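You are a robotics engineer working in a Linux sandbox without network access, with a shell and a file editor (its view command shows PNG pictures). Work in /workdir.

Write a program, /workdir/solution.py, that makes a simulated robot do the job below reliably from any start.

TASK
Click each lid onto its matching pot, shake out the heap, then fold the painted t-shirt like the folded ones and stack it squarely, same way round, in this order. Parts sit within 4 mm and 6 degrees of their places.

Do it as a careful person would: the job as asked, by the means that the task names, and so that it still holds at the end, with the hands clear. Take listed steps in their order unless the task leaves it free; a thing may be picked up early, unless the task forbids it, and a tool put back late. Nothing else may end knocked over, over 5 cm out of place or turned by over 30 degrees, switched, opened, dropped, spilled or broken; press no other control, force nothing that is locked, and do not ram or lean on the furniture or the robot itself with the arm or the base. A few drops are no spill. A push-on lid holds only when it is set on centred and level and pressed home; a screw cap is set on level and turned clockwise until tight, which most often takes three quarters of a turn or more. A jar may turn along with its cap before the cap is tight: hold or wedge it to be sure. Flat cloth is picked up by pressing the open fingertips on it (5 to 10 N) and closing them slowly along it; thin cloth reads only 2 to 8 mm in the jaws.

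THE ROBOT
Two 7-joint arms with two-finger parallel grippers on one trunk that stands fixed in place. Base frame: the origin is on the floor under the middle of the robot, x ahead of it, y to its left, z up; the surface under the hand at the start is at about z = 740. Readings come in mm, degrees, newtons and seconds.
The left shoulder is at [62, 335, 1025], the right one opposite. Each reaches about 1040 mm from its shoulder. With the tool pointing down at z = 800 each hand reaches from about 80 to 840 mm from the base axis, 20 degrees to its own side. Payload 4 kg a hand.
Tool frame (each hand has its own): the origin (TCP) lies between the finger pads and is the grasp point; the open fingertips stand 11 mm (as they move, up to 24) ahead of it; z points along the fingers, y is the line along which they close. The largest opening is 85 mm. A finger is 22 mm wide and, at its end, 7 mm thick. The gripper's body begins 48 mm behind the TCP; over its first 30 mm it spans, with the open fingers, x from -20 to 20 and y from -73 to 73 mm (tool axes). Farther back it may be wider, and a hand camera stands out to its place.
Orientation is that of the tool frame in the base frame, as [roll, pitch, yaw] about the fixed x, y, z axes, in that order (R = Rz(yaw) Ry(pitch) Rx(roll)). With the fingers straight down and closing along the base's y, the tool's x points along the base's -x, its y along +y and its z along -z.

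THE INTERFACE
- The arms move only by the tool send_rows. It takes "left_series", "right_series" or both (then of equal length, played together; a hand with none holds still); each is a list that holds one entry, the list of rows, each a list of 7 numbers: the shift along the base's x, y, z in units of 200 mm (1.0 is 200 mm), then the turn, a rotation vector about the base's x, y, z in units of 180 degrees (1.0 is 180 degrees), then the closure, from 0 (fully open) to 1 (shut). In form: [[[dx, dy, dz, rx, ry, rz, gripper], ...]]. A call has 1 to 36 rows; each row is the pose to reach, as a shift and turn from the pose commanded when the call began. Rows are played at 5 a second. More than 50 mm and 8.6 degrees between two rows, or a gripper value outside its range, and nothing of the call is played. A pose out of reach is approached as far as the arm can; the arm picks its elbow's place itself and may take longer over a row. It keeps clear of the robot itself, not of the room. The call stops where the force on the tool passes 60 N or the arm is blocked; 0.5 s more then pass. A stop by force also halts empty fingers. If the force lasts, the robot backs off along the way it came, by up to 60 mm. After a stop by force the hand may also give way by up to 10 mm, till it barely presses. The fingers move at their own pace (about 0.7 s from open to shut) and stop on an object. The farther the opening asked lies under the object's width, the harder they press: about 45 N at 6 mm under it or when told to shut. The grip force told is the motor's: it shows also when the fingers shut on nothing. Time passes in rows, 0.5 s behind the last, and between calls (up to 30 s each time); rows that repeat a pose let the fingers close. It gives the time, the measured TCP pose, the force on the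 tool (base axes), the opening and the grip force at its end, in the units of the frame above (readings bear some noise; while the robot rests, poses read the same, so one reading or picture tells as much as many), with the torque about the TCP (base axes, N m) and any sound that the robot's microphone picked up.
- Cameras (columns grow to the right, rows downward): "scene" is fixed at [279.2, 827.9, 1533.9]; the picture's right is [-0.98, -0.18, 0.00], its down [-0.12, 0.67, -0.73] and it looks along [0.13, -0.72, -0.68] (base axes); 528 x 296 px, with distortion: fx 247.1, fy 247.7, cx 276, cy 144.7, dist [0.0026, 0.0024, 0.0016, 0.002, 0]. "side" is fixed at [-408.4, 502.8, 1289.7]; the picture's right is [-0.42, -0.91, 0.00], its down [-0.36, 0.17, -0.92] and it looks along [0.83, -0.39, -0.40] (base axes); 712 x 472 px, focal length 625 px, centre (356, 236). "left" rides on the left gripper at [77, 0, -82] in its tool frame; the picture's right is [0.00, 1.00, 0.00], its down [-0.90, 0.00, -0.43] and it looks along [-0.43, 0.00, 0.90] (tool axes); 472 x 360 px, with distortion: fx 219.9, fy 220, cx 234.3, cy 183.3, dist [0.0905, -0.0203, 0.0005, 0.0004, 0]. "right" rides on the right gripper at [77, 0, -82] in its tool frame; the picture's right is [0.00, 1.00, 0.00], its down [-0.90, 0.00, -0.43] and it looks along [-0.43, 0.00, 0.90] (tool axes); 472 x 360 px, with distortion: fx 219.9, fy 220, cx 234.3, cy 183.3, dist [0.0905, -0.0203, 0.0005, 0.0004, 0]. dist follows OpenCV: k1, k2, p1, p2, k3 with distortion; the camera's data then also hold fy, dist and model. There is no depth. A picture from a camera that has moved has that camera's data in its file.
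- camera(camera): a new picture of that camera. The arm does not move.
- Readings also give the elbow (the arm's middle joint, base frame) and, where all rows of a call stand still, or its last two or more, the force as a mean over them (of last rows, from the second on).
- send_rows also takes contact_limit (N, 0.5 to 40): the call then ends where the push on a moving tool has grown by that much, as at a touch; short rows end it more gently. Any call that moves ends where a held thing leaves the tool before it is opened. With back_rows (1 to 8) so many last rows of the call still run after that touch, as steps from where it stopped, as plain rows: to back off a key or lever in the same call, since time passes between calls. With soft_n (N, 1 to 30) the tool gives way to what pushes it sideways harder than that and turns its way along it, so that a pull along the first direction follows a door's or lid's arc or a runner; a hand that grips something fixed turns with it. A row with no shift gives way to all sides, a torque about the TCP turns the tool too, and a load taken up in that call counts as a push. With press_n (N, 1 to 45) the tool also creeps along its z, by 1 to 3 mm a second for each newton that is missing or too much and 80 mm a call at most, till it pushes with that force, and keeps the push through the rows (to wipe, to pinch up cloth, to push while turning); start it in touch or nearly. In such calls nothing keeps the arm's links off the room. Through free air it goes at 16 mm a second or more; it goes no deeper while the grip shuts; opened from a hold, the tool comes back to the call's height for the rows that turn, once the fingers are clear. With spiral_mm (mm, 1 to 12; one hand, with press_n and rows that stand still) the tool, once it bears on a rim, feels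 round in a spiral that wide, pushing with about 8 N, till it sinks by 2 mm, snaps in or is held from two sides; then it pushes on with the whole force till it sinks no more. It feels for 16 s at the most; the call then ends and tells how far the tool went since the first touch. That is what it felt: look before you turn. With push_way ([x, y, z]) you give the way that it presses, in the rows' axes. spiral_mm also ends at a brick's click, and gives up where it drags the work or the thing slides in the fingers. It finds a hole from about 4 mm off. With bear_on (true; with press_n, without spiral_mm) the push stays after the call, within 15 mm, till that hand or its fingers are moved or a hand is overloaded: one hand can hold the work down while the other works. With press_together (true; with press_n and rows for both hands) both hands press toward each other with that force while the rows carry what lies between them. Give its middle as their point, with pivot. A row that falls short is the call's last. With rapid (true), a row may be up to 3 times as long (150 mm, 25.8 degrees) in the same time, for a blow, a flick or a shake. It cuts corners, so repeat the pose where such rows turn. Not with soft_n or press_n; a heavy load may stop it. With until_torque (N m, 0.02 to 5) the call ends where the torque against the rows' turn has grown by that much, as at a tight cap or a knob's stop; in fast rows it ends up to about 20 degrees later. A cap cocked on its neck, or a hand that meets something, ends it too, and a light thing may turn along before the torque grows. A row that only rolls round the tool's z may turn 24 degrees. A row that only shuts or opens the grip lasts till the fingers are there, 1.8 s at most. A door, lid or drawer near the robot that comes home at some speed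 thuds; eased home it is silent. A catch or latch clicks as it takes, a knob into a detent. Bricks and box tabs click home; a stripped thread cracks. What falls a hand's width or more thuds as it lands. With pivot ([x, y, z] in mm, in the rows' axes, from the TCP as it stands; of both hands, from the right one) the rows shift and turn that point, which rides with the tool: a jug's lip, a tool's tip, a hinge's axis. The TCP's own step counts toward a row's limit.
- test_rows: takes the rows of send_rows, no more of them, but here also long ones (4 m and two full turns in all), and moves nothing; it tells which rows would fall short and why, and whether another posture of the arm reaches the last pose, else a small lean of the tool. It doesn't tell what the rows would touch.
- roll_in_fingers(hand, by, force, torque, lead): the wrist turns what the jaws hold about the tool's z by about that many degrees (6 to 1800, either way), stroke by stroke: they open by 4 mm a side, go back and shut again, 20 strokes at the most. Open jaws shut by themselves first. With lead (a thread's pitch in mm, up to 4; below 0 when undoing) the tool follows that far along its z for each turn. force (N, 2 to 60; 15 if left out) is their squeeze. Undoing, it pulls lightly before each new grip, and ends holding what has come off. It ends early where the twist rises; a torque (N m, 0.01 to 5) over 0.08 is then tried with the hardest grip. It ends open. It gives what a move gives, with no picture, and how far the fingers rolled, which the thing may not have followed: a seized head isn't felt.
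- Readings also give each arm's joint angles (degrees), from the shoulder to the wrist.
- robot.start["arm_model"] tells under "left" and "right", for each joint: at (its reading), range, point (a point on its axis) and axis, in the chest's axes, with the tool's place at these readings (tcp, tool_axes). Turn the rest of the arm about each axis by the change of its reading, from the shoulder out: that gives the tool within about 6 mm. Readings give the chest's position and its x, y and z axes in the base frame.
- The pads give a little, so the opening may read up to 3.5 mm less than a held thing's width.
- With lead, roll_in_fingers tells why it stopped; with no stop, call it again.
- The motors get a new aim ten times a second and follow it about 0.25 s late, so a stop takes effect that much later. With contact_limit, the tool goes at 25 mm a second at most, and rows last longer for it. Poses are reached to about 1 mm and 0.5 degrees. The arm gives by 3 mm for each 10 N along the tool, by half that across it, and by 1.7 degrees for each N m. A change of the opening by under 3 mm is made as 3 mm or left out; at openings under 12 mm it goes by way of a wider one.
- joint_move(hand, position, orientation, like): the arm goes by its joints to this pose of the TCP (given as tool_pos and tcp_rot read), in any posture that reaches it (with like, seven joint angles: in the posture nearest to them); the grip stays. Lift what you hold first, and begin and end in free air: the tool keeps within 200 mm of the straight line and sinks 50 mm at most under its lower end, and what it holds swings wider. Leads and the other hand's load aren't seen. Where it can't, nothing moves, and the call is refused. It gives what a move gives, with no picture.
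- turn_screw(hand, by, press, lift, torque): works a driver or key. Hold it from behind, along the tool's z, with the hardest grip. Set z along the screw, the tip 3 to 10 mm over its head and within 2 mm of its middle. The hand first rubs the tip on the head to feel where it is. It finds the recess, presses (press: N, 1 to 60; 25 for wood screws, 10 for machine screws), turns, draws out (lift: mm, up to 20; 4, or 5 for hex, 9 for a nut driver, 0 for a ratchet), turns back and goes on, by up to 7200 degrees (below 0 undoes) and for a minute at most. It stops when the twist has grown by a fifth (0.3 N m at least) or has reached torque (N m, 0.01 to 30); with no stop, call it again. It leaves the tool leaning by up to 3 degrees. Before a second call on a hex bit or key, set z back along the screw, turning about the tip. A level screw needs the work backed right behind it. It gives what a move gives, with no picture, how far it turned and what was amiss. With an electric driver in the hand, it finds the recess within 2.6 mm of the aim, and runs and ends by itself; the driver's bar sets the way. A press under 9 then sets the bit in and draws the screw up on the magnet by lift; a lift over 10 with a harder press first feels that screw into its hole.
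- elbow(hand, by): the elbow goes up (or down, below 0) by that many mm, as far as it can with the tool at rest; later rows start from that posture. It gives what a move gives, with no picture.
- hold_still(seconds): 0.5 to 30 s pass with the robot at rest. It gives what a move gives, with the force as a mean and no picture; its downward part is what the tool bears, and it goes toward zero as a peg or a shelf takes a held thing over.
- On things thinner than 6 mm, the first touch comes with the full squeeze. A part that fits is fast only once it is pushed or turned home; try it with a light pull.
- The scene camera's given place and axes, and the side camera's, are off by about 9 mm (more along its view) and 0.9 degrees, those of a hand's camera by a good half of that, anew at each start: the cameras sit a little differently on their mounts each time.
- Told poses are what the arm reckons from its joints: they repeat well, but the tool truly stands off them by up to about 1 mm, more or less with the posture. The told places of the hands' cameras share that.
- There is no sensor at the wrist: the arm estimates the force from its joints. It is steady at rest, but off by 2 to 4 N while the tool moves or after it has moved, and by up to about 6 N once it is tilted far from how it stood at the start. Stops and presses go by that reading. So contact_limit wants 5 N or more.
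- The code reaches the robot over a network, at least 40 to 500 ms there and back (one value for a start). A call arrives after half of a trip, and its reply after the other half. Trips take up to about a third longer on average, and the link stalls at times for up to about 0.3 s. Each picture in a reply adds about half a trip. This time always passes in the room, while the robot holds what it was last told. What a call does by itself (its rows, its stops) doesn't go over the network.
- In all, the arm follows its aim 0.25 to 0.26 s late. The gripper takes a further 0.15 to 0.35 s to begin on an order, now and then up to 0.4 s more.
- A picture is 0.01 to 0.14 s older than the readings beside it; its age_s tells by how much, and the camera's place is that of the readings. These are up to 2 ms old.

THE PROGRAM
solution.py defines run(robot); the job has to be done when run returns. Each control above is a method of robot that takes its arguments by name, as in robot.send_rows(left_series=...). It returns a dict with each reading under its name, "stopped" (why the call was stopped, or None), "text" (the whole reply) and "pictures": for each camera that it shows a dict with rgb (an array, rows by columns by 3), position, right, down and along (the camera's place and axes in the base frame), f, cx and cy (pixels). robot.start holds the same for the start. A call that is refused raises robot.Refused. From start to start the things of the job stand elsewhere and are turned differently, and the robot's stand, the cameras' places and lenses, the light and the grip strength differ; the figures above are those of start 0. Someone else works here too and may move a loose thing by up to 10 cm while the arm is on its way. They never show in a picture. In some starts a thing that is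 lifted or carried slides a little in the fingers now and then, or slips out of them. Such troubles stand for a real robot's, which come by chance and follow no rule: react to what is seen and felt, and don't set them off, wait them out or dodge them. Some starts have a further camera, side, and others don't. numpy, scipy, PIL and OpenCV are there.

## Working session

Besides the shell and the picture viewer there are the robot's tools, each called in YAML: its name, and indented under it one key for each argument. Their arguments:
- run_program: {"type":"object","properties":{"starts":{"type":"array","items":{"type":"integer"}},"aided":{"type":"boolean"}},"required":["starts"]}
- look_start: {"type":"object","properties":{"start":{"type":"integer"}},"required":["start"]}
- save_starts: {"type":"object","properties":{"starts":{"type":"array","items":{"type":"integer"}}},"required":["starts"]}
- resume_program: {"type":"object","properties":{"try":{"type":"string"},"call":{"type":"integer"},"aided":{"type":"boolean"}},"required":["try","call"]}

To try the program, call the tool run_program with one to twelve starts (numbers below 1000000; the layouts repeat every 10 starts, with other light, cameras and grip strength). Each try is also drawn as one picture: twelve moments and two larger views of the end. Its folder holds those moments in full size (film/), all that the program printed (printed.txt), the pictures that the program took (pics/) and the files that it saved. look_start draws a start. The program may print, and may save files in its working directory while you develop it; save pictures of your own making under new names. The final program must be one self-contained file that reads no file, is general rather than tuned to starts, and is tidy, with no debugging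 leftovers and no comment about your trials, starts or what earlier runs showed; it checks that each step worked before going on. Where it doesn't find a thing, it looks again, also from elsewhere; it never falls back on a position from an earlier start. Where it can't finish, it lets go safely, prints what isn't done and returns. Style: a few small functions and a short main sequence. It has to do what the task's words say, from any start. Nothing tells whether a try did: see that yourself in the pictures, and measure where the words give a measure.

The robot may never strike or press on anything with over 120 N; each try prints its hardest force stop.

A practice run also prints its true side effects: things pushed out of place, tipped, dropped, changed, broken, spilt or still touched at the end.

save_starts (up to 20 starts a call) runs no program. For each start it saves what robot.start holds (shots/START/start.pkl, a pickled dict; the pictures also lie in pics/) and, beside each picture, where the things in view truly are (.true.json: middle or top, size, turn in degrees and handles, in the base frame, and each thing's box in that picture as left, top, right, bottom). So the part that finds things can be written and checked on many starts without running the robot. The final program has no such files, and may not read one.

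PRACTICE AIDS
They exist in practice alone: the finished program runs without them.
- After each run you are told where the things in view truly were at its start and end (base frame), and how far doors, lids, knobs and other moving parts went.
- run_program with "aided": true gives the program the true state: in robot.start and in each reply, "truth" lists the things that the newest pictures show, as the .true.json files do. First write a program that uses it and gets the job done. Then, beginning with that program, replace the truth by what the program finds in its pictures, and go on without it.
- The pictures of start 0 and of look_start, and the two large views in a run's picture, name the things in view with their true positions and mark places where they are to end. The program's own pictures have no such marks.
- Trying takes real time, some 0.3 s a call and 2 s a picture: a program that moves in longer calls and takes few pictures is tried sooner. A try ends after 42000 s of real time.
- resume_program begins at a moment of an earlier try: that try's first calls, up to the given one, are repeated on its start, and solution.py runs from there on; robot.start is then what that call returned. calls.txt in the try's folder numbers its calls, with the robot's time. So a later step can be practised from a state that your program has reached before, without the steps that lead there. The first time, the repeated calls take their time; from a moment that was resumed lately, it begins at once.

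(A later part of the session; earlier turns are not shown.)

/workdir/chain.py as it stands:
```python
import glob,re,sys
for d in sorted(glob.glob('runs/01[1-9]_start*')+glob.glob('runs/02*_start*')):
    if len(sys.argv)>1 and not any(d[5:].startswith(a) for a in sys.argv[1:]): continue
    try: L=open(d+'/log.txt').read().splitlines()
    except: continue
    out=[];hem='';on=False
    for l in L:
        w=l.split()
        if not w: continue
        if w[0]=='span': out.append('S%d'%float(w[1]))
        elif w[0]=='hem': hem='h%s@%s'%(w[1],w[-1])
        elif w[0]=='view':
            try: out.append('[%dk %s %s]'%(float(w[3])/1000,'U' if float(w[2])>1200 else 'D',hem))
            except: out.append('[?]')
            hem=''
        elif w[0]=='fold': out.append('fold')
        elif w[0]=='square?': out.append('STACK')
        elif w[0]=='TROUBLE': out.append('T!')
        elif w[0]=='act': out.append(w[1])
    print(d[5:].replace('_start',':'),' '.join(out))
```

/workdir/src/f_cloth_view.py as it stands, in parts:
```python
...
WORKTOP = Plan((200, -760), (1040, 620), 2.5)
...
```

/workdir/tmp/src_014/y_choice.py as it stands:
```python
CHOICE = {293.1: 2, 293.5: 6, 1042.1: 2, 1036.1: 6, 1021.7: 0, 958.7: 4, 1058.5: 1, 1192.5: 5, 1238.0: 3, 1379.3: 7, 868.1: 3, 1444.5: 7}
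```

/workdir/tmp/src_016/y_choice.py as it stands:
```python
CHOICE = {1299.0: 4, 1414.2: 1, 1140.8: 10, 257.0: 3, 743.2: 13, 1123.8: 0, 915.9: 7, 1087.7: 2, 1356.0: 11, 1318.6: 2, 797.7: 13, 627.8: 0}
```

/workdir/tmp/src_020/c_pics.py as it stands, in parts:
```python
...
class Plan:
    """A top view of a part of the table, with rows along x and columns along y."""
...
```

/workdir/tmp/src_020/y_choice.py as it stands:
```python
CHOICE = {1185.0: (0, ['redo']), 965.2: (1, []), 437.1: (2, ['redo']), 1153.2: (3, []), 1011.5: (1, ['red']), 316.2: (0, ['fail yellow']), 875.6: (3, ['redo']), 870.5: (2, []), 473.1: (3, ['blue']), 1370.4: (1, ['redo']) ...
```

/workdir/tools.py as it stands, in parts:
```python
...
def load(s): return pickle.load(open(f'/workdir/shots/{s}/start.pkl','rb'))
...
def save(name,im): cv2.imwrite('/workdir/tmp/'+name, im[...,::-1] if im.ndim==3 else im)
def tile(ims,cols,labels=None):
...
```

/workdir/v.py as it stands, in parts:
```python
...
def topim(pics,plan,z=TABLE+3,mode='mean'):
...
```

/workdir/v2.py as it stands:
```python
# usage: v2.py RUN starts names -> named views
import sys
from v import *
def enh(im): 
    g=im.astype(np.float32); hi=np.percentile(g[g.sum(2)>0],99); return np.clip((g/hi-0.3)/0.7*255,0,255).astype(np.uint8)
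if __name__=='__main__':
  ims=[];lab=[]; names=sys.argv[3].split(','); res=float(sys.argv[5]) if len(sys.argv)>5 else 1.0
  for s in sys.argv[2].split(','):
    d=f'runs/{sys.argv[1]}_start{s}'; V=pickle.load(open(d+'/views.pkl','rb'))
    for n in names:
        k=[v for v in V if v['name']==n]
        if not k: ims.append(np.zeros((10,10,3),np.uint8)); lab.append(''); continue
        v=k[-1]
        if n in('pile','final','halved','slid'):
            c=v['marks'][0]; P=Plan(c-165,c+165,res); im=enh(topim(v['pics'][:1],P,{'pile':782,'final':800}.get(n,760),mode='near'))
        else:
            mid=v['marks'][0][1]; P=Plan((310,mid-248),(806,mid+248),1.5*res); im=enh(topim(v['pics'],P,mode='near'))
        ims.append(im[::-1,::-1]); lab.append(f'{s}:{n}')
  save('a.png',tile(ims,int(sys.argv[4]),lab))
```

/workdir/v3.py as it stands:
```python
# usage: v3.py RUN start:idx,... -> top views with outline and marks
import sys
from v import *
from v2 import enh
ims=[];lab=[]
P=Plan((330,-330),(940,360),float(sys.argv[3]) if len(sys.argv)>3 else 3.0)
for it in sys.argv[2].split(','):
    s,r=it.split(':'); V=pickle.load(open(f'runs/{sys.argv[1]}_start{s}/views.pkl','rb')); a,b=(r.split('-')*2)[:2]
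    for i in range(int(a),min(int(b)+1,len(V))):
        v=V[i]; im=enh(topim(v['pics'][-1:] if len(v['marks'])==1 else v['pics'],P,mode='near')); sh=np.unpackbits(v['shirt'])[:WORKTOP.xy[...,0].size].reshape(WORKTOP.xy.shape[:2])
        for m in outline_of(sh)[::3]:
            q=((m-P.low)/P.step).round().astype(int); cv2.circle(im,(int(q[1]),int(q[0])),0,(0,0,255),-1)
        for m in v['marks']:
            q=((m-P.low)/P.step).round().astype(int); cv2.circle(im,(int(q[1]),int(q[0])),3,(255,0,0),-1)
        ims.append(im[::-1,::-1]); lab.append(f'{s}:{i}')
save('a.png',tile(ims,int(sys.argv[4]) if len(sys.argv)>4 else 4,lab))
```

```bash
cd /workdir && python chain.py 024 020 016 014
```

```text
014:40 [?] [?] [?] fold fold
014:41 [?] [?] [?] [?] fold fold
014:42 [?] [?] [?] fold fold
014:43 [?] [?] [?] fold fold
014:44 [?] [?] [?] [?] [?] [?] [?] [?] [?] [?]
014:45 [?] [?] [?] fold fold
014:46 [?] [?] [?] [?] fold fold
014:47 [?] [?] [?] [?] [?]
014:48 [?] [?] [?] [?] fold fold
014:49 [?] [?] [?] [?] [?]
014:50 [?] [?] [?] [?] fold fold
014:51 [?] [?] [?] [?] fold fold
016:52 [31k U ] S410 [108k U h1.7@1] [130k U h2.4@-1] [136k U h3.4@0] T! S360 [83k D h6.3@-63] [131k D h6.2@-107] [102k D h1.9@-2]
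016:53 [32k U ] S387 [106k U h2.5@3] [142k U h3.2@-1] fold fold STACK
016:54 [32k U ] S388 [91k D h8.7@13] [103k U h2.4@1] [142k U h2.3@-1] fold fold STACK
016:55 [31k U ] S399 [89k D h9.9@13] [104k U h1.9@2] [142k U h2.4@1] fold fold STACK
016:56 T! [31k U ] S400 [100k D h8.8@7] [99k D h2.2@-2] [140k U h2.7@0] fold fold STACK
016:57 [32k U ] S390 [110k U h2.0@10] [139k U h1.9@0] fold fold T! S227 [79k U h6.6@48] [59k D ] [45k D ] S406 [73k U h9.9@-13]
016:58 T! T! [29k U ] S421 [107k D h9.5@10] [104k D h1.6@3] [140k U h1.9@0] fold T! T! T! T! T! T! T!
016:59 [31k U ] S333 [85k D h10.9@179] [99k D h2.0@-2] [139k D h2.8@0] [72k D h2.9@53] T! S410 [75k U h7.6@48] [55k D ]
016:60 [32k U ] S400 [110k U h2.4@3] [145k U h3.1@0] fold fold STACK
016:61 [32k U ] S388 [112k U h2.6@7] [137k U h2.5@-1] fold fold STACK
016:62 [31k U ] S394 [97k D h8.8@10] [101k D h1.9@10] [140k U h3.7@1] fold T! [65k U ] S367 [87k D h5.0@64] [85k D h9.9@21] [106k D h1.9@-1]
016:63 [32k U ] S409 [109k U h2.3@10] [139k U h2.0@0] fold T! T! T! T! T! T! T!
020:64 [32k U ] S406 [77k U h8.8@12] [97k U h3.1@6] [140k U h2.9@0] fold fold STACK T! [27k U ] S256
020:65 [32k U ] S347 [106k D h2.4@100] [83k D h11.3@12] [92k D h2.5@11] [133k D h3.3@1] [81k U h7.3@54] [58k U ] S442 [113k D h9.6@-10]
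020:66 [32k U ] S403 [100k D h8.8@12] [105k D h1.5@2] T! [30k D ] S394 [68k D ] S336 [78k D h13.2@176] [129k U h2.7@98]
020:67 [32k U ] S351 [110k D h2.8@9] [139k D h2.4@2] [75k U h12.2@178] [125k D h5.3@85] [92k D h11.9@-178] S397 [71k D h5.9@53] [111k U h2.4@90] [86k D h10.9@-175] S426
020:68 T! T! T!
020:69 T! [31k U ] S334 [83k D h11.6@-178] [102k D h2.0@-3] [143k D h2.5@1] [116k U h2.3@3] [141k U h2.2@0] fold fold STACK
020:70 T! [31k U ] S390 [107k U h2.4@3] [145k U h2.3@-1] fold fold STACK T! [24k D ] S204 [66k U ] S393 [73k U h6.3@50] [123k D h3.5@91] [87k D h11.6@-178] S432 [89k D h9.4@-21] [99k D h2.8@-8] [142k D h2.5@-1]
020:71 [32k U ] S392 [110k U h3.2@6] [138k U h2.2@0] fold fold STACK
020:72 [31k U ] S408 [109k U h2.0@2] [140k U h1.2@0] fold fold STACK T! T! [22k U ] S274 [75k U h8.4@-50] [124k D h2.4@-97]
020:73 [32k U ] S398 [114k U h2.6@11] [138k U h3.5@0] fold fold STACK T! [29k U ] S216
020:78 [29k U ] S401 [104k D h9.1@18] [101k D h1.7@1] [138k U h2.9@-1] fold fold STACK T! [24k U ] T! T! S152 [87k D h4.8@-62] [130k D h4.1@5] [107k U h1.8@2] T! [105k U h2.5@1] [134k U h4.0@-1] fold fold STACK
020:82 [30k U ] S396 [113k U h2.8@2] [144k U h2.3@-1] fold fold STACK T! [26k U ] S234 [108k U h2.3@5] [144k U h2.5@-1] fold fold STACK
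024:74 [32k U ] S399 [112k U h2.1@1] CROSS [98k D h1.6@79] [115k U h2.4@3] [120k U h2.1@-1] [118k U h2.8@2] S423 [88k D h8.7@10] [102k D h2.1@3] [141k U h2.6@0] fold fold
024:75 [32k U ] S415 [87k D h9.0@12] [98k U h3.4@2] T! [24k U ] S316 T! [31k D ] S348 [76k D h10.4@70] [55k D ] S336
024:76 [31k U ] S384 [114k D h9.3@14] [101k D h2.1@2] CROSS [88k D h2.8@78] CROSS [90k U h3.0@79] [111k U h5.6@-4] [106k U h6.0@-4] S393 [72k U h4.8@-44] [77k U h3.4@2] [79k U h4.0@-1] [77k U h4.2@-3] [78k U h4.5@2] S407
024:77 [32k U ] S400 [113k U h2.2@4] [137k U h2.8@0] fold fold STACK
024:79 [32k U ] S330 [78k D h9.9@-9] [101k D h2.7@-7] CROSS [99k U h2.0@82] [111k U h2.8@0] [114k U h3.3@3] [109k U h2.4@2] S349 [72k U h4.6@-58] [117k U h3.8@5] [116k U h4.4@1]
024:80 [31k U ] S392 [91k D h8.8@9] [103k U h2.1@-4] CROSS [95k D h2.6@80] [121k U h3.5@8] [126k U h4.6@-6] T! [34k U ] S416 [79k U h5.5@65] [126k U h4.7@-7] fold fold STACK
024:81 T! T!
024:83 [32k U ] S404 [95k D h8.9@12] [103k U h1.8@4] [138k U h3.3@0] fold fold STACK T! [27k U ] S268 [79k U h8.7@-4]
024:85 [31k U ] S406 [89k D h8.8@7] [102k D h1.6@-1] [140k U h2.3@1] fold fold T! STACK
024:87 [32k U ] S330 [90k D h9.2@-16] [99k D h2.6@-4] CROSS [86k U h2.5@81] [114k U h3.0@-4] [118k U h3.3@-3] [110k U h2.4@0] S356 [69k U h4.6@-52] [109k U h4.7@11] [117k U h5.3@0] [111k U h3.2@2] [111k U h4.4@-5]
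024:88 [29k U ] S439 [98k D h8.6@4] [100k D h1.8@1] CROSS [92k D h2.0@79] [129k U h5.0@6] fold fold STACK T! [25k U ] T!
024:92 [31k U ] S407 [112k U h2.3@9] CROSS [93k D h2.9@79] [119k U h6.6@0] S344 [72k D h9.9@27] [119k U h2.4@-85] [124k U h3.3@4] [127k U h3.2@-2] [128k U h4.0@1] [127k U h4.1@-1] S359 [92k U h9.6@13]
```

```bash
cd /workdir && cat src/a_head.py src/b_arms.py src/y_debug.py
```

```text
"""Cap the paint pots, shake out the t-shirt, fold it and stack it on the pile.

Lengths are in mm and angles in degrees, in the base frame. A hand's pose is the array
[x, y, z, yaw, lean_x, lean_y, gap]: the tool points down, is turned by yaw (at 0 its
camera is on the far side and it closes along y), then leans to point toward (lean_x, lean_y).
"""
from contextlib import suppress

import cv2
import numpy as np
from scipy import ndimage
from scipy.optimize import least_squares
from scipy.spatial.transform import Rotation

TABLE = 740.0
LEFT, RIGHT = HANDS = ("left", "right")
SIDE, OTHER = {LEFT: 1, RIGHT: -1}, {LEFT: RIGHT, RIGHT: LEFT}
SHOULDER = {LEFT: np.array([62.0, 335.0, 1025.0]), RIGHT: np.array([62.0, -335.0, 1025.0])}
UPPER_ARM, FOREARM, WRIST_BACK, WRIST_RANGE, WRIST_BEND = 421.0, 314.0, 310.0, (256.0, 700.0), 106.0
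CAMERA_IN_TOOL = np.array([77.0, 0.0, -82.0])
OPEN = 85.0


class Trouble(Exception):
    """A step did not work."""


# ---------------------------------------------------------------- geometry

def unit(v):
    return np.asarray(v, float) / max(np.linalg.norm(v), 1e-9)


def heading(degrees):
    return np.array([np.cos(np.radians(degrees)), np.sin(np.radians(degrees))])


def bearing(v):
    return np.degrees(np.arctan2(v[1], v[0]))


def turned(points, degrees):
    c, s = heading(degrees)
    return np.asarray(points, float) @ np.array([[c, s], [-s, c]])


def nearest_turn(degrees, wanted, period=360):
    return wanted + (degrees - wanted + period / 2) % period - period / 2


def tilt(lean):
    return Rotation.from_rotvec([lean[1], -lean[0], 0], degrees=True)


def attitude(yaw, lean):
    return tilt(lean) * Rotation.from_euler("xz", [180, yaw], degrees=True)


def pose(place, yaw=0.0, lean=(0, 0), gap=OPEN):
    return np.array([*place, yaw, *lean, gap], float)


def pose_of(place, rotation, gap):
    way = rotation.apply([0, 0, 1.0])
    lean = unit(way[:2]) * np.degrees(np.arccos(np.clip(-way[2], -1, 1)))
    return pose(place, bearing((tilt(lean).inv() * rotation).apply([1.0, 0, 0])), lean, gap)


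def but(old, by=(0, 0, 0), **changes):
    """A pose like `old`, shifted and with the named entries replaced."""
    entries = dict(x=0, y=1, z=2, xy=slice(0, 2), yaw=3, lean=slice(4, 6), gap=6)
    new = old.copy()
    for name, value in changes.items():
        new[entries[name]] = value
    new[:3] += by
    return new


def pointing(lean):
    down, level = heading(np.hypot(*lean))
    return np.r_[level * unit(lean), -down]


def tip_ahead(gap):
    """How far the fingertips stand ahead of the TCP at this opening."""
    return np.sqrt(57 ** 2 - (gap / 2 - 5) ** 2) - 32.6


def overreach(hand, place, lean):
    """By how much the wrist would be too far out or too bent (above 0), or too near the shoulder (below 0)."""
    way = pointing(lean)
    wrist = place - WRIST_BACK * way - SHOULDER[hand]
    reach = np.linalg.norm(wrist)
    droop = np.arccos(np.clip((reach ** 2 + FOREARM ** 2 - UPPER_ARM ** 2) / (2 * reach * FOREARM), -1, 1))
    slope = np.arcsin(wrist[2] / reach) - droop
    bend = np.degrees(np.arccos(np.clip(way @ np.r_[np.cos(slope) * unit(wrist[:2]), np.sin(slope)], -1, 1)))
    return reach - np.clip(reach, *WRIST_RANGE) + 4 * max(0, bend - WRIST_BEND)


def reachable_lean(hand, place, lean=(0, 0)):
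    """The lean nearest to the wanted one that keeps the wrist within easy reach."""
    lean, outward = np.array(lean, float), unit((place - SHOULDER[hand])[:2])
    for _ in range(60):
        excess = overreach(hand, place, lean)
        if abs(excess) < 1 or np.hypot(*lean) > 90:
            break
        lean += outward * np.clip(excess / 8, -5, 5)
    return lean


def reachable(hand, goal):
    return but(goal, lean=reachable_lean(hand, goal[:3], goal[4:6]))


def view_of(hand, target, distance, yaw=0.0, lean=(0, 0)):
    """A pose that shows the target in the part of the picture that the fingers leave free."""
    for _ in range(3):
        turn = attitude(yaw, lean)
        place = target - turn.apply(distance * np.array([-0.18, 0, 0.983]) + CAMERA_IN_TOOL)
        lean = reachable_lean(hand, place, lean)
    return pose(place, yaw, lean)


# ---------------------------------------------------------------- the arms

PARKED = {LEFT: pose([380, 600, 1120], 0, (10, 10)), RIGHT: pose([420, -300, 1120], 0, (10, 0))}


class Arms:
    """Moves the hands through poses and takes their pictures."""

    def __init__(self, robot):
        self.robot, self.readings = robot, robot.start
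        self.grip = {hand: OPEN if self.gap(hand) > 80 else 0.0 for hand in HANDS}
        self.heard = []
        self.mounts = {hand: np.zeros(6) for hand in HANDS}

    def gap(self, hand):
        return self.readings[hand + "_finger_gap"]

    def holders(self):
        """The hands that are shut on cloth."""
        return [hand for hand in HANDS if self.grip[hand] == 0 and self.gap(hand) > 1.2]

    def rotation(self, hand):
        return Rotation.from_euler("xyz", self.readings[hand + "_tcp_rot"], degrees=True)

    def at(self, hand):
        return pose_of(self.readings[hand + "_tool_pos"], self.rotation(hand), self.grip[hand])

    def order(self, control, **arguments):
        try:
            self.readings = getattr(self.robot, control)(**arguments)
        except self.robot.Refused as refusal:
            raise Trouble(f"the robot refused a move: {refusal}")

    def play(self, rows, **options):
        """Send poses as rows, 36 to a call; returns why the robot stopped, or None."""
        for first in range(0, len(next(iter(rows.values()))), 36):
            series, grips = {}, {}
            for hand, poses in rows.items():
                place, undo, poses = self.at(hand)[:3], self.rotation(hand).inv(), poses[first:first + 36]
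                series[hand + "_series"] = [[np.r_[(p[:3] - place) / 200, (attitude(p[3], p[4:6]) * undo).as_rotvec() / np.pi,
                                                   1 - p[6] / OPEN].tolist() for p in poses]]
                grips[hand] = poses[-1][6]
            self.order("send_rows", **series, **options)
            self.grip.update(grips)
            self.heard += [line for line in self.readings["text"].splitlines() if line.startswith("heard")]
            if self.readings["stopped"]:
                return self.readings["stopped"]

    def move(self, ways, step=45, **options):
        """Lead each hand through its poses, the hands in step, by at most `step` mm a row."""
        ways = {hand: [self.at(hand)] + [reachable(hand, p) for p in np.atleast_2d(way)] for hand, way in ways.items()}
        legs, rapid = max(map(len, ways.values())) - 1, bool(np.max(step) > 45)
        rows = {hand: [] for hand in ways}
        for leg, pace in enumerate(np.broadcast_to(step, legs)):
            ends = {hand: (way[min(leg, len(way) - 1)], way[min(leg + 1, len(way) - 1)]) for hand, way in ways.items()}
            count = max(max(np.linalg.norm((b - a)[:3]) / pace, np.linalg.norm((b - a)[3:6]) / (16 if rapid else 5.5), 1)
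                        for a, b in ends.values())
            for hand, (a, b) in ends.items():
                rows[hand] += [reachable(hand, but(p, gap=b[6])) for p in np.linspace(a, b, int(np.ceil(count)) + 1)[1:]]
        stop = self.play(rows, rapid=rapid, **options)
        if not options:
            self.settle({hand: way[-1] for hand, way in ways.items()}, stop)
        return stop

    def settle(self, goals, stop):
        """Make up what a hand that started under load fell short by; anything worse is trouble."""
        missed = max(np.linalg.norm(self.at(hand)[:3] - goal[:3]) for hand, goal in goals.items())
        if stop or missed > 45:
            raise Trouble(f"a hand did not get where it was sent: {stop or 'out of reach'} {missed} {goals}")
        if missed > 10:
            note("short", missed, goals)
            self.play({hand: [goal] for hand, goal in goals.items()}, rapid=True)

    def raise_elbow(self, hand):
        """Bring an elbow that has swung out back over the line from shoulder to wrist."""
        now = self.at(hand)
        sideways = unit(np.cross([0, 0, 1], now[:3] - WRIST_BACK * pointing(now[4:6]) - SHOULDER[hand]))
        swing = (self.readings[hand + "_elbow"] - SHOULDER[hand]) @ sideways
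        note("elbow", hand, round(swing), self.readings[hand + "_elbow"], now.round().tolist(), self.readings[hand + "_joint angles"])
        if abs(swing) > 130 or (hand == RIGHT and swing < -55):
            with suppress(Trouble):
                self.order("elbow", hand=hand, by=200)
            note("raised", self.readings[hand + "_elbow"], self.readings["t"])

    def twist(self, hand):
        """How far the upper arm has wound itself up."""
        return abs(self.readings[hand + "_joint angles"][2])

    def unwind(self, hand, goal):
        """Go to a pose in the posture that has the elbow on top and leaves the wrist free to turn both ways."""
        way = bearing(goal[:3] - SHOULDER[hand])
        with suppress(Trouble):
            self.order("joint_move", hand=hand, position=goal[:3].tolist(),
                       orientation=attitude(goal[3], goal[4:6]).as_euler("xyz", degrees=True).tolist(),
                       like=[float(-SIDE[hand] * way), 25, 0, 75, 0, 60, float(SIDE[hand] * (way - goal[3]))])
        note("unwound", hand, self.readings["t"], self.readings[hand + "_joint angles"])

    def travel(self, ways, clear=TABLE + 190):
        """Go quickly to a pose, over everything that stands on the table; a stretched arm needs longer to brake."""
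        def raised(low):
            return but(low, z=max(low[2], clear))

        for hand, goal in ways.items():
            if hand == RIGHT and goal[1] < -200 and self.twist(hand) > 25:  # wound up, it would swing its elbow at the wall
                self.move({hand: raised(self.at(hand))})
                self.unwind(hand, reachable(hand, raised(goal)))
            self.raise_elbow(hand)
        stretched = any(np.linalg.norm(goal[:3] - SHOULDER[hand]) > 800 for hand, goal in ways.items())
        self.move({hand: [raised(self.at(hand)), raised(goal), goal] for hand, goal in ways.items()}, [90, 60, 25] if stretched else 90)

    def park(self, hand):
        self.travel({hand: PARKED[hand]})
        if self.twist(hand) > 60:
            self.unwind(hand, PARKED[hand])

    def picture(self, hand):
        self.robot.hold_still(seconds=0.5)
        picture = self.robot.camera(camera=hand)["pictures"][hand]
        return remounted(dict(picture, hand=hand, gap=self.gap(hand)), self.mounts[hand])

    def look(self, hand, target, distance, yaw=0.0, lean=(0, 0), clear=TABLE + 190):
        self.travel({hand: view_of(hand, target, distance, yaw, lean)}, clear)
        return self.picture(hand)


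import pickle, time
_views, _last, VARIANT, FLIP, T0 = [], [], 0, [], [0]
_picture = Arms.picture


def _recording(self, hand):
    _last.append(_picture(self, hand))
    return _last[-1]


Arms.picture = _recording


def note(*things):
    with open("log.txt", "a") as f:
        print(*things, file=f)


def keep(view, shirt, marks, name=""):
    pics = _last[-2:]
    _views.append(dict(pics=[{k: v for k, v in p.items()} for p in pics], shirt=np.packbits(shirt), marks=np.array(marks), name=name))
    _last.clear()
    pickle.dump(_views, open("views.pkl", "wb"))


def snap(arms):
    reply = arms.robot.camera(camera="side" if "side" in arms.robot.start["pictures"] else "scene")
    for thing in reply.get("truth") or []:
        if thing["name"] == "painted t-shirt":
            with open("truth.txt", "a") as f:
                print(arms.readings["t"], thing, file=f)


def flip_once(lid):
    if lid.colour in FLIP:
        FLIP.remove(lid.colour)
        return True


def fail_once(lid):
    if "fail " + lid.colour in FLIP:
        FLIP.remove("fail " + lid.colour)
        raise Trouble("made to fail")


def wrong_face():
    if "face" in FLIP:
        FLIP.remove("face")
        return True
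    return False


def redo_once():
    if "redo" in FLIP:
        FLIP.remove("redo")
        T0[0] += 330
        return True


class Overtime(Exception):
    pass


_play = Arms.play


def _timed(self, rows, **options):
    if T0[0] and self.readings["t"] > T0[0] + LIMIT and not self.holders():
        raise Overtime
    return _play(self, rows, **options)


Arms.play, LIMIT = _timed, 480
Trouble.__init__ = lambda self, text: (Exception.__init__(self, text), note("TROUBLE", text[:400]))[0]


def inspect(arms, pile):
    snap(arms)
    with suppress(Trouble):
        arms.park(RIGHT)
        arms.travel({RIGHT: but(PARKED[RIGHT], y=-380, z=1200)})
        target = np.array([*pile.frame.origin, pile.top + 10])
        for way in (-90, -120):
            arms.look(LEFT, target, 270, way, 68 * heading(way))
        keep(None, pile.mask, [pile.frame.origin], "inspect")
        arms.park(LEFT)
```

```bash
cd /workdir && cat src/y_choice.py; python v3.py 024 74:2-7,79:3-8,87:3-8 2.6 6
```

```text
CHOICE = {960.7: (1, ['face']), 1196.5: (3, []), 966.7: (0, []), 446.1: (1, []), 716.2: (3, []), 1266.3: (0, ['face']), 1099.6: (3, ['face']), 1219.4: (1, []), 986.6: (3, ['red']), 785.2: (1, ['face']), 1126.7: (0, ['yellow']), 1158.5: (3, [])}
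```

View /workdir/tmp/a.png

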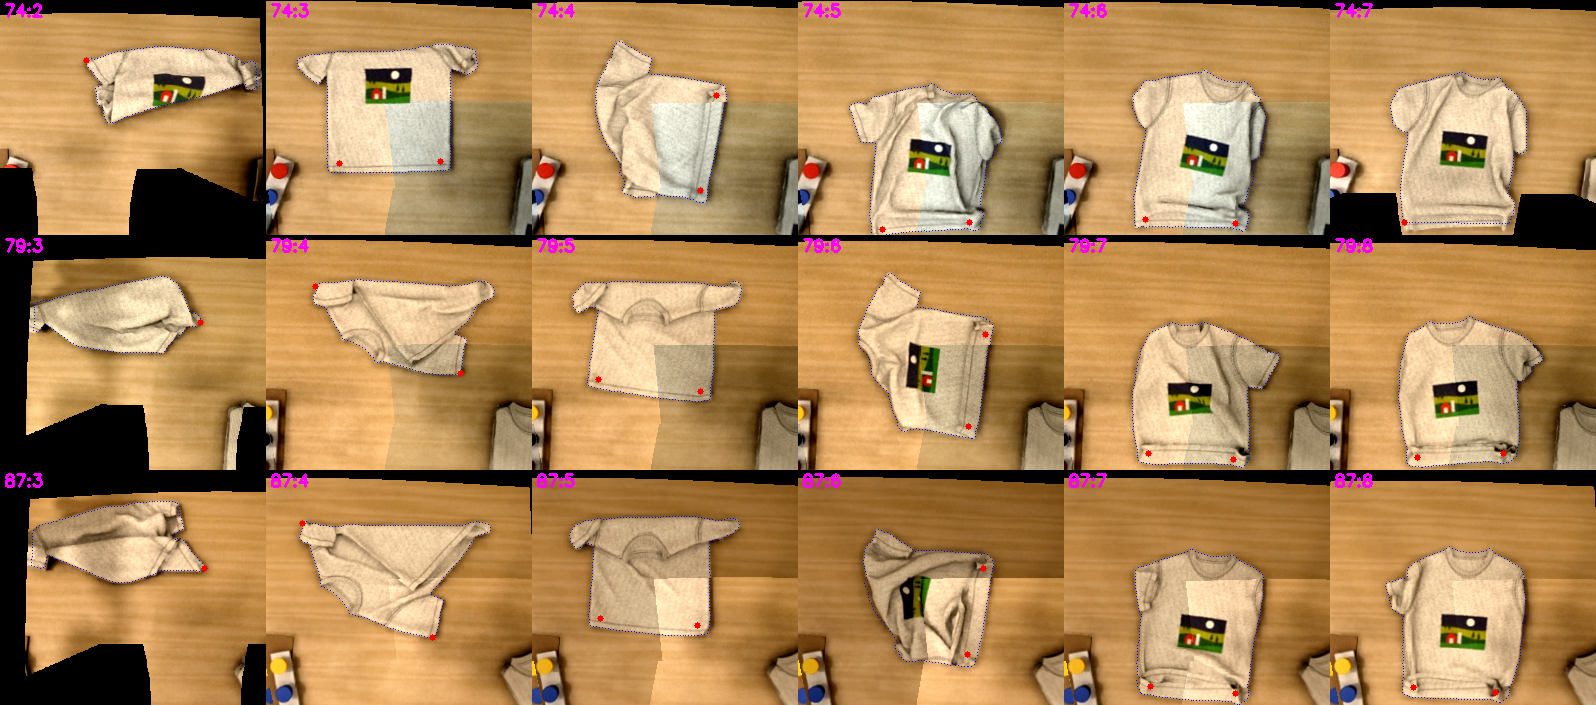

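```bash
cd /workdir && python v3.py 024 74:1-3,75:1-3,76:1-3,77:1-3,79:1-3,80:1-3,83:1-3,85:1-3,87:1-3,88:1-3,92:1-3 2.6 6
```

```text
(no output)
```

View /workdir/tmp/a.png

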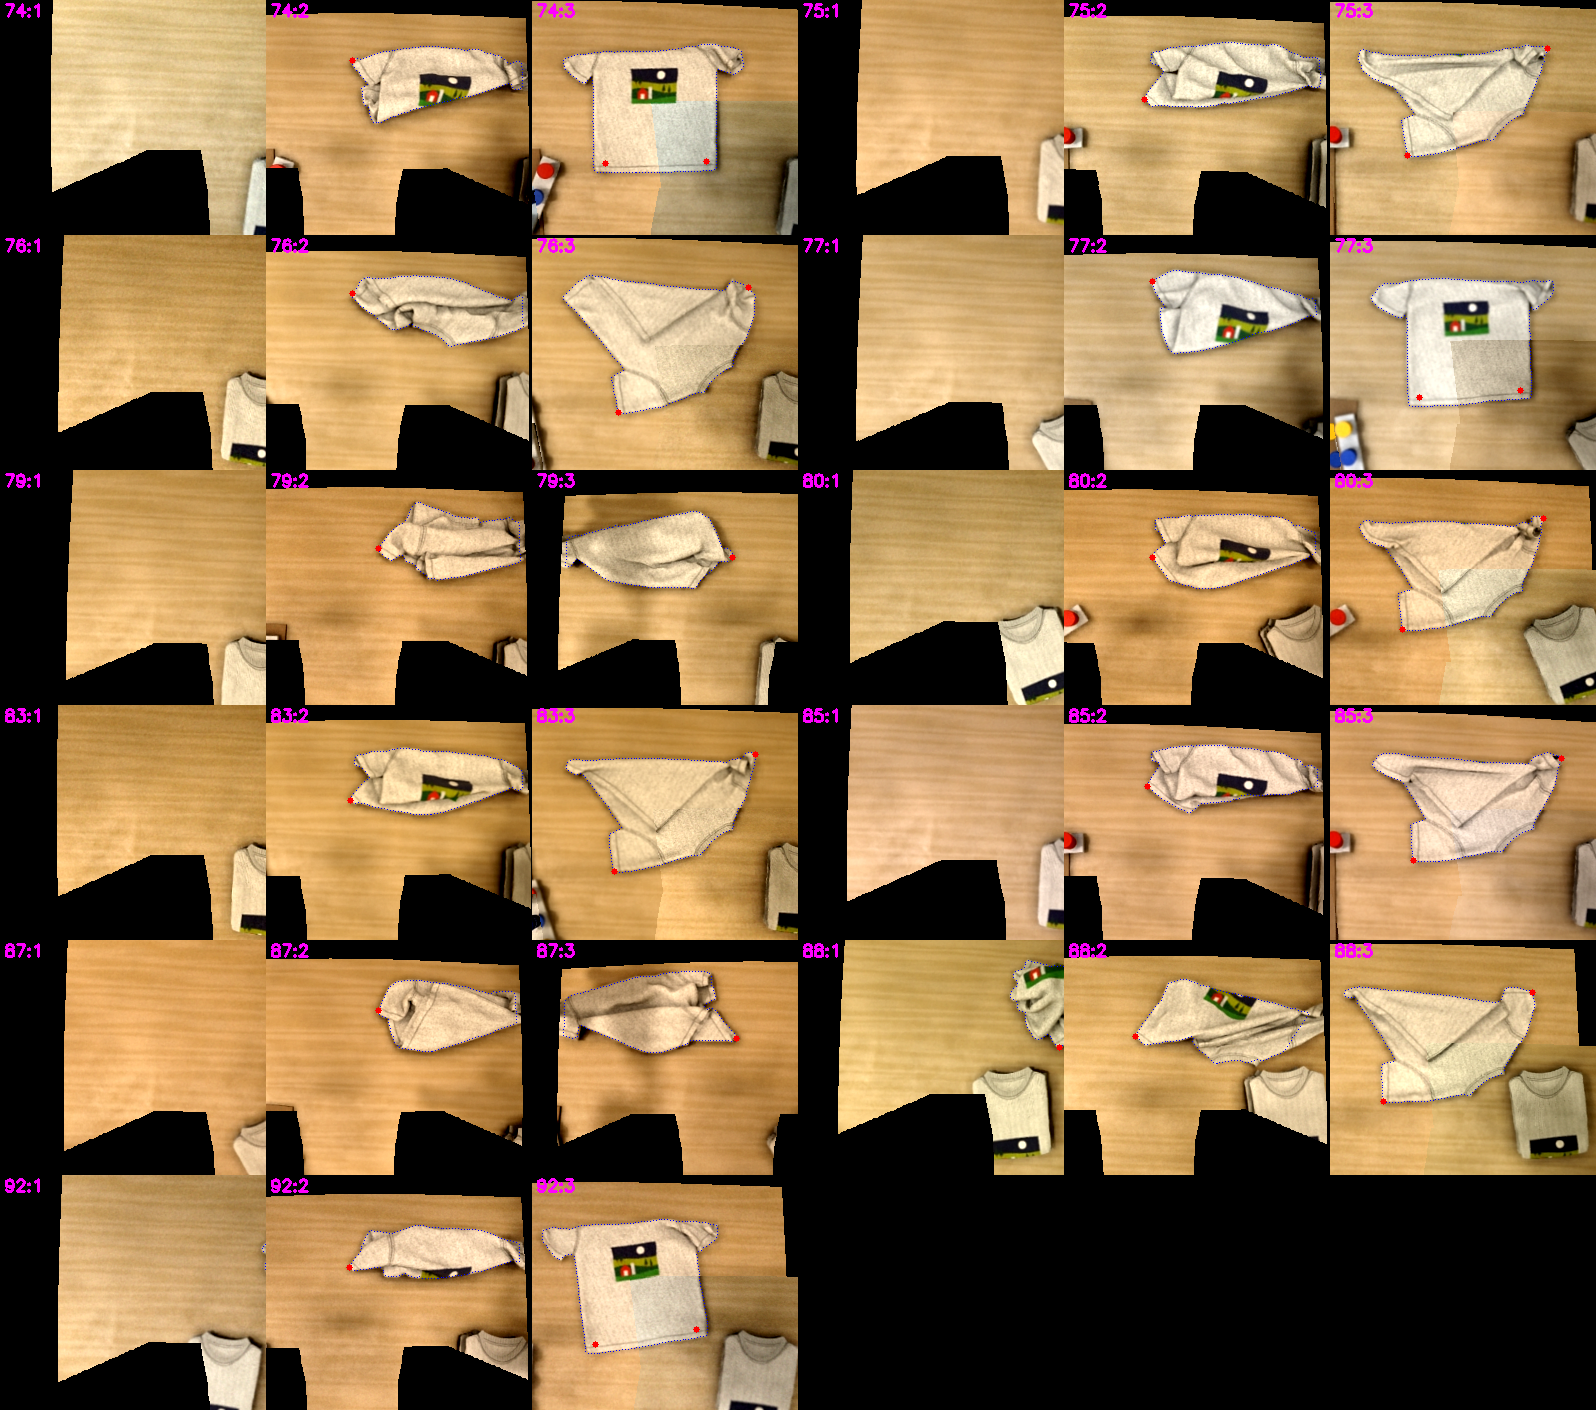

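```bash
cd /workdir && cat v.py v2.py | head -90; cat > vh.py <<'EOF'
# usage: vh.py RUN:starts ... -> first heap views with the chosen tip
import sys,re
from v import *
from v2 import enh
ims=[];lab=[]
for it in sys.argv[1:]:
    run,ss=it.split(':')
    for s in ss.split(','):
        try: V=pickle.load(open(f'runs/{run}_start{s}/views.pkl','rb'))
        except Exception: continue
        v=next((v for v in V if v['name']=='' and len(v['marks'])==1),None)
        if v is None: continue
        sh=np.unpackbits(v['shirt'])[:WORKTOP.xy[...,0].size].reshape(WORKTOP.xy.shape[:2])>0
        c=WORKTOP.xy[sh].mean(0); P=Plan(c-150,c+150,1.15)
        im=enh(topim(v['pics'][-1:],P,mode='near'))
        q=((v['marks'][0]-P.low)/P.step).round().astype(int); cv2.circle(im,(int(q[1]),int(q[0])),4,(255,0,0),-1)
        sp=re.search(r'span (\d+)',open(f'runs/{run}_start{s}/log.txt').read())
        ims.append(im[::-1,::-1]); lab.append(f'{s} S{sp and sp[1]} {c.round().astype(int).tolist()}')
save('a.png',tile(ims,6,lab))
EOF
python vh.py 016:52,53,54,55,56,57,58,59,60,61 020:64,65,66,67,69,70,71,78 024:74,75,76,77,79,80,83,85,87,88,92
```

```text
# usage: v.py RUNPREFIX viewindex(s) [starts] -> top views
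import sys
from tools import *
exec(open('src/a_head.py').read()+open('src/c_pics.py').read()+open('src/f_cloth_view.py').read())
def topim(pics,plan,z=TABLE+3,mode='mean'):
    maps=np.array([plan.of(p,without_fingers(p,p['rgb']),z) for p in pics])
    if mode=='mean':
        im,c=mean_of_views(maps)
    else:
        # nearest camera
        d=np.array([np.linalg.norm(plan.xy-p['position'][:2],axis=2) for p in pics]); d[~np.isfinite(maps[...,0])]=1e9
        im=np.nan_to_num(np.take_along_axis(maps,np.argmin(d,0)[None,...,None],0)[0])
    return np.clip(im,0,255).astype(np.uint8)
if __name__=='__main__':
    pre=sys.argv[1]; idx=[int(k) for k in sys.argv[2].split(',')]
    ds=sorted(glob.glob(f'runs/{pre}_start*'))
    if len(sys.argv)>3 and sys.argv[3]!='all': ds=[d for d in ds if d.split('start')[1] in sys.argv[3].split(',')]
    res=float(sys.argv[4]) if len(sys.argv)>4 else 1.6
    cols=int(sys.argv[5]) if len(sys.argv)>5 else 4
    box=eval(sys.argv[6]) if len(sys.argv)>6 else ((280,-320),(920,400))
    P=Plan(*box,res)
    ims=[];lab=[]
    for d in ds:
        if not os.path.exists(d+'/views.pkl'): continue
        V=pickle.load(open(d+'/views.pkl','rb'))
        for i in idx:
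            if i>=len(V): continue
            v=V[i]; im=topim(v['pics'],P,mode='near')
            g=im.astype(np.float32); im=np.clip((g-60)*1.35,0,255).astype(np.uint8)
            for m in np.reshape(v['marks'],(-1,2)):
                q=((m-P.low)/P.step).round().astype(int); cv2.circle(im,(q[1],q[0]),3,(255,0,0),-1)
            ims.append(im[::-1,::-1]); lab.append(d.split('start')[1]+':'+str(i))
    save('a.png',tile(ims,cols,lab))
# usage: v2.py RUN starts names -> named views
import sys
from v import *
def enh(im): 
    g=im.astype(np.float32); hi=np.percentile(g[g.sum(2)>0],99); return np.clip((g/hi-0.3)/0.7*255,0,255).astype(np.uint8)
if __name__=='__main__':
  ims=[];lab=[]; names=sys.argv[3].split(','); res=float(sys.argv[5]) if len(sys.argv)>5 else 1.0
  for s in sys.argv[2].split(','):
    d=f'runs/{sys.argv[1]}_start{s}'; V=pickle.load(open(d+'/views.pkl','rb'))
    for n in names:
        k=[v for v in V if v['name']==n]
        if not k: ims.append(np.zeros((10,10,3),np.uint8)); lab.append(''); continue
        v=k[-1]
        if n in('pile','final','halved','slid'):
            c=v['marks'][0]; P=Plan(c-165,c+165,res); im=enh(topim(v['pics'][:1],P,{'pile':782,'final':800}.get(n,760),mode='near'))
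        else:
            mid=v['marks'][0][1]; P=Plan((310,mid-248),(806,mid+248),1.5*res); im=enh(topim(v['pics'],P,mode='near'))
        ims.append(im[::-1,::-1]); lab.append(f'{s}:{n}')
  save('a.png',tile(ims,int(sys.argv[4]),lab))
```

View /workdir/tmp/a.png

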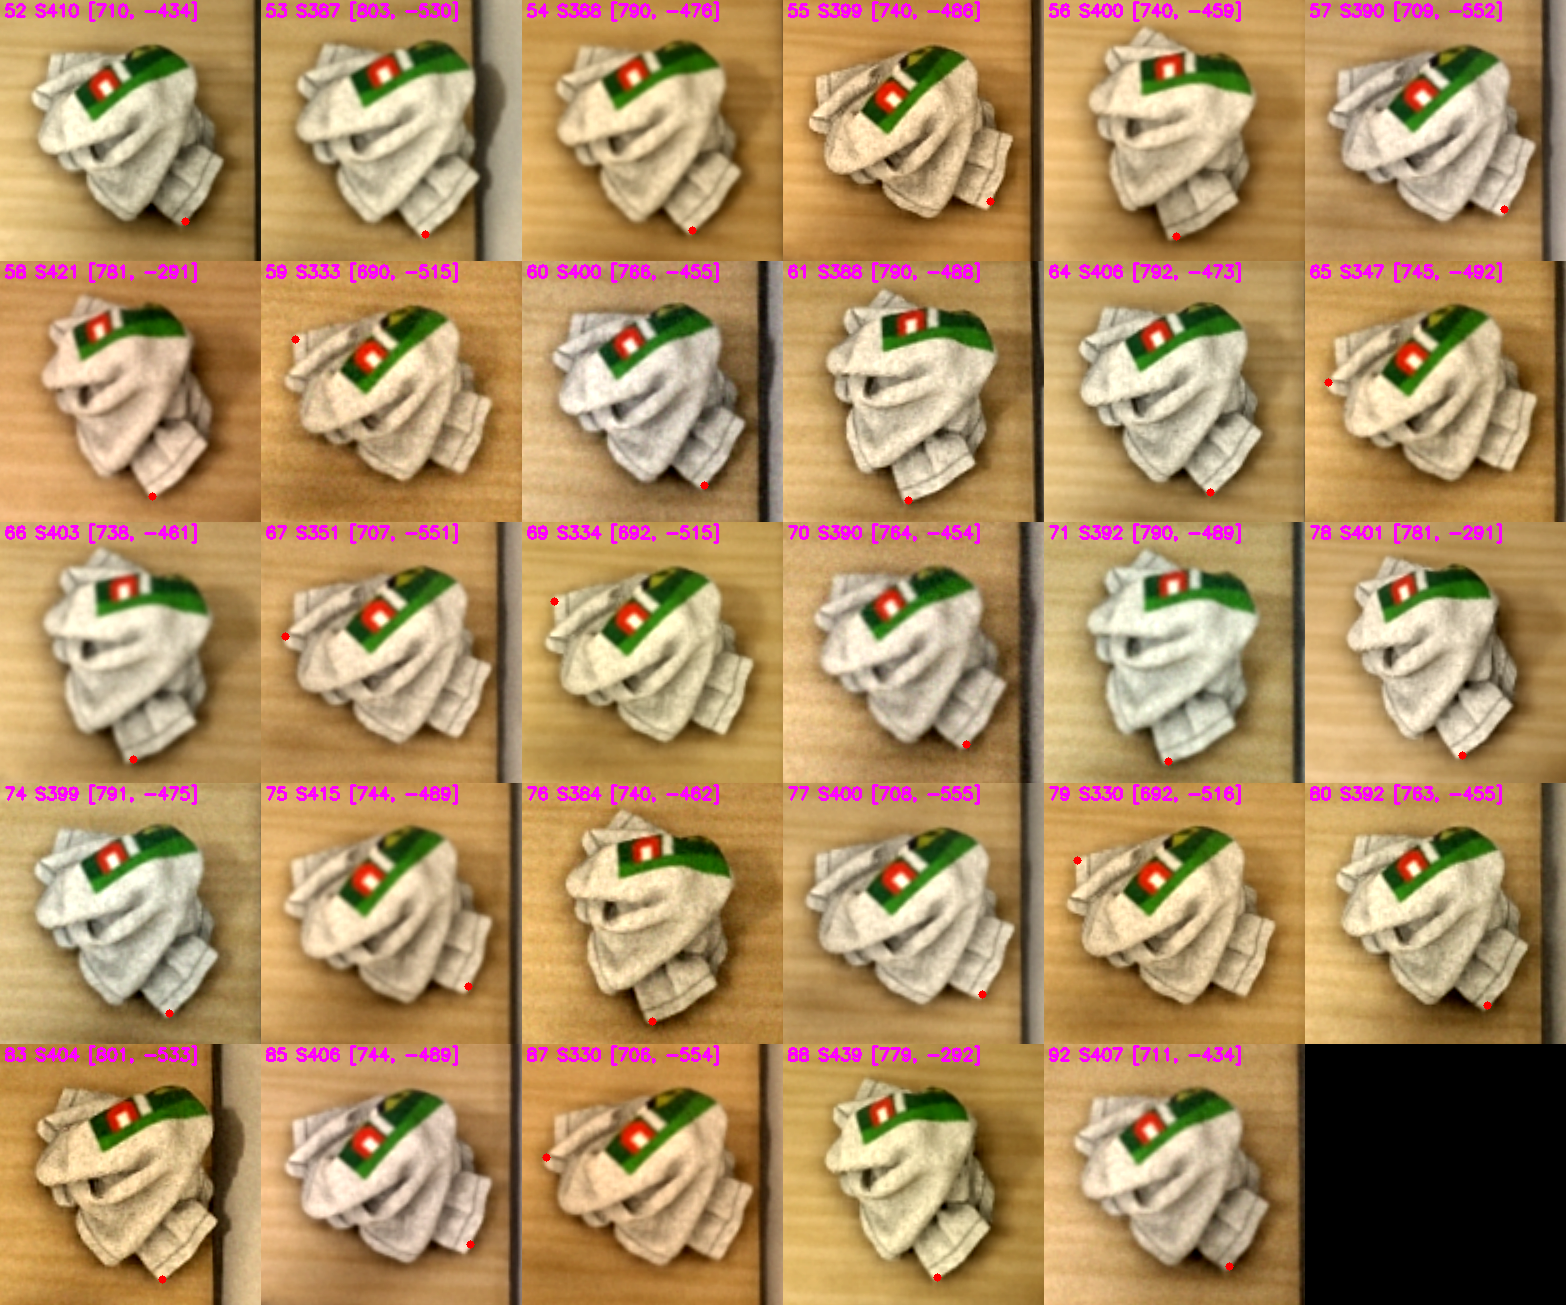

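```bash
cd /workdir && python v3.py 024 74:7-11,76:8-13,79:9-14,80:7-12,87:9-14,92:5-10,92:13-16 2.7 7
```

```text
(no output)
```

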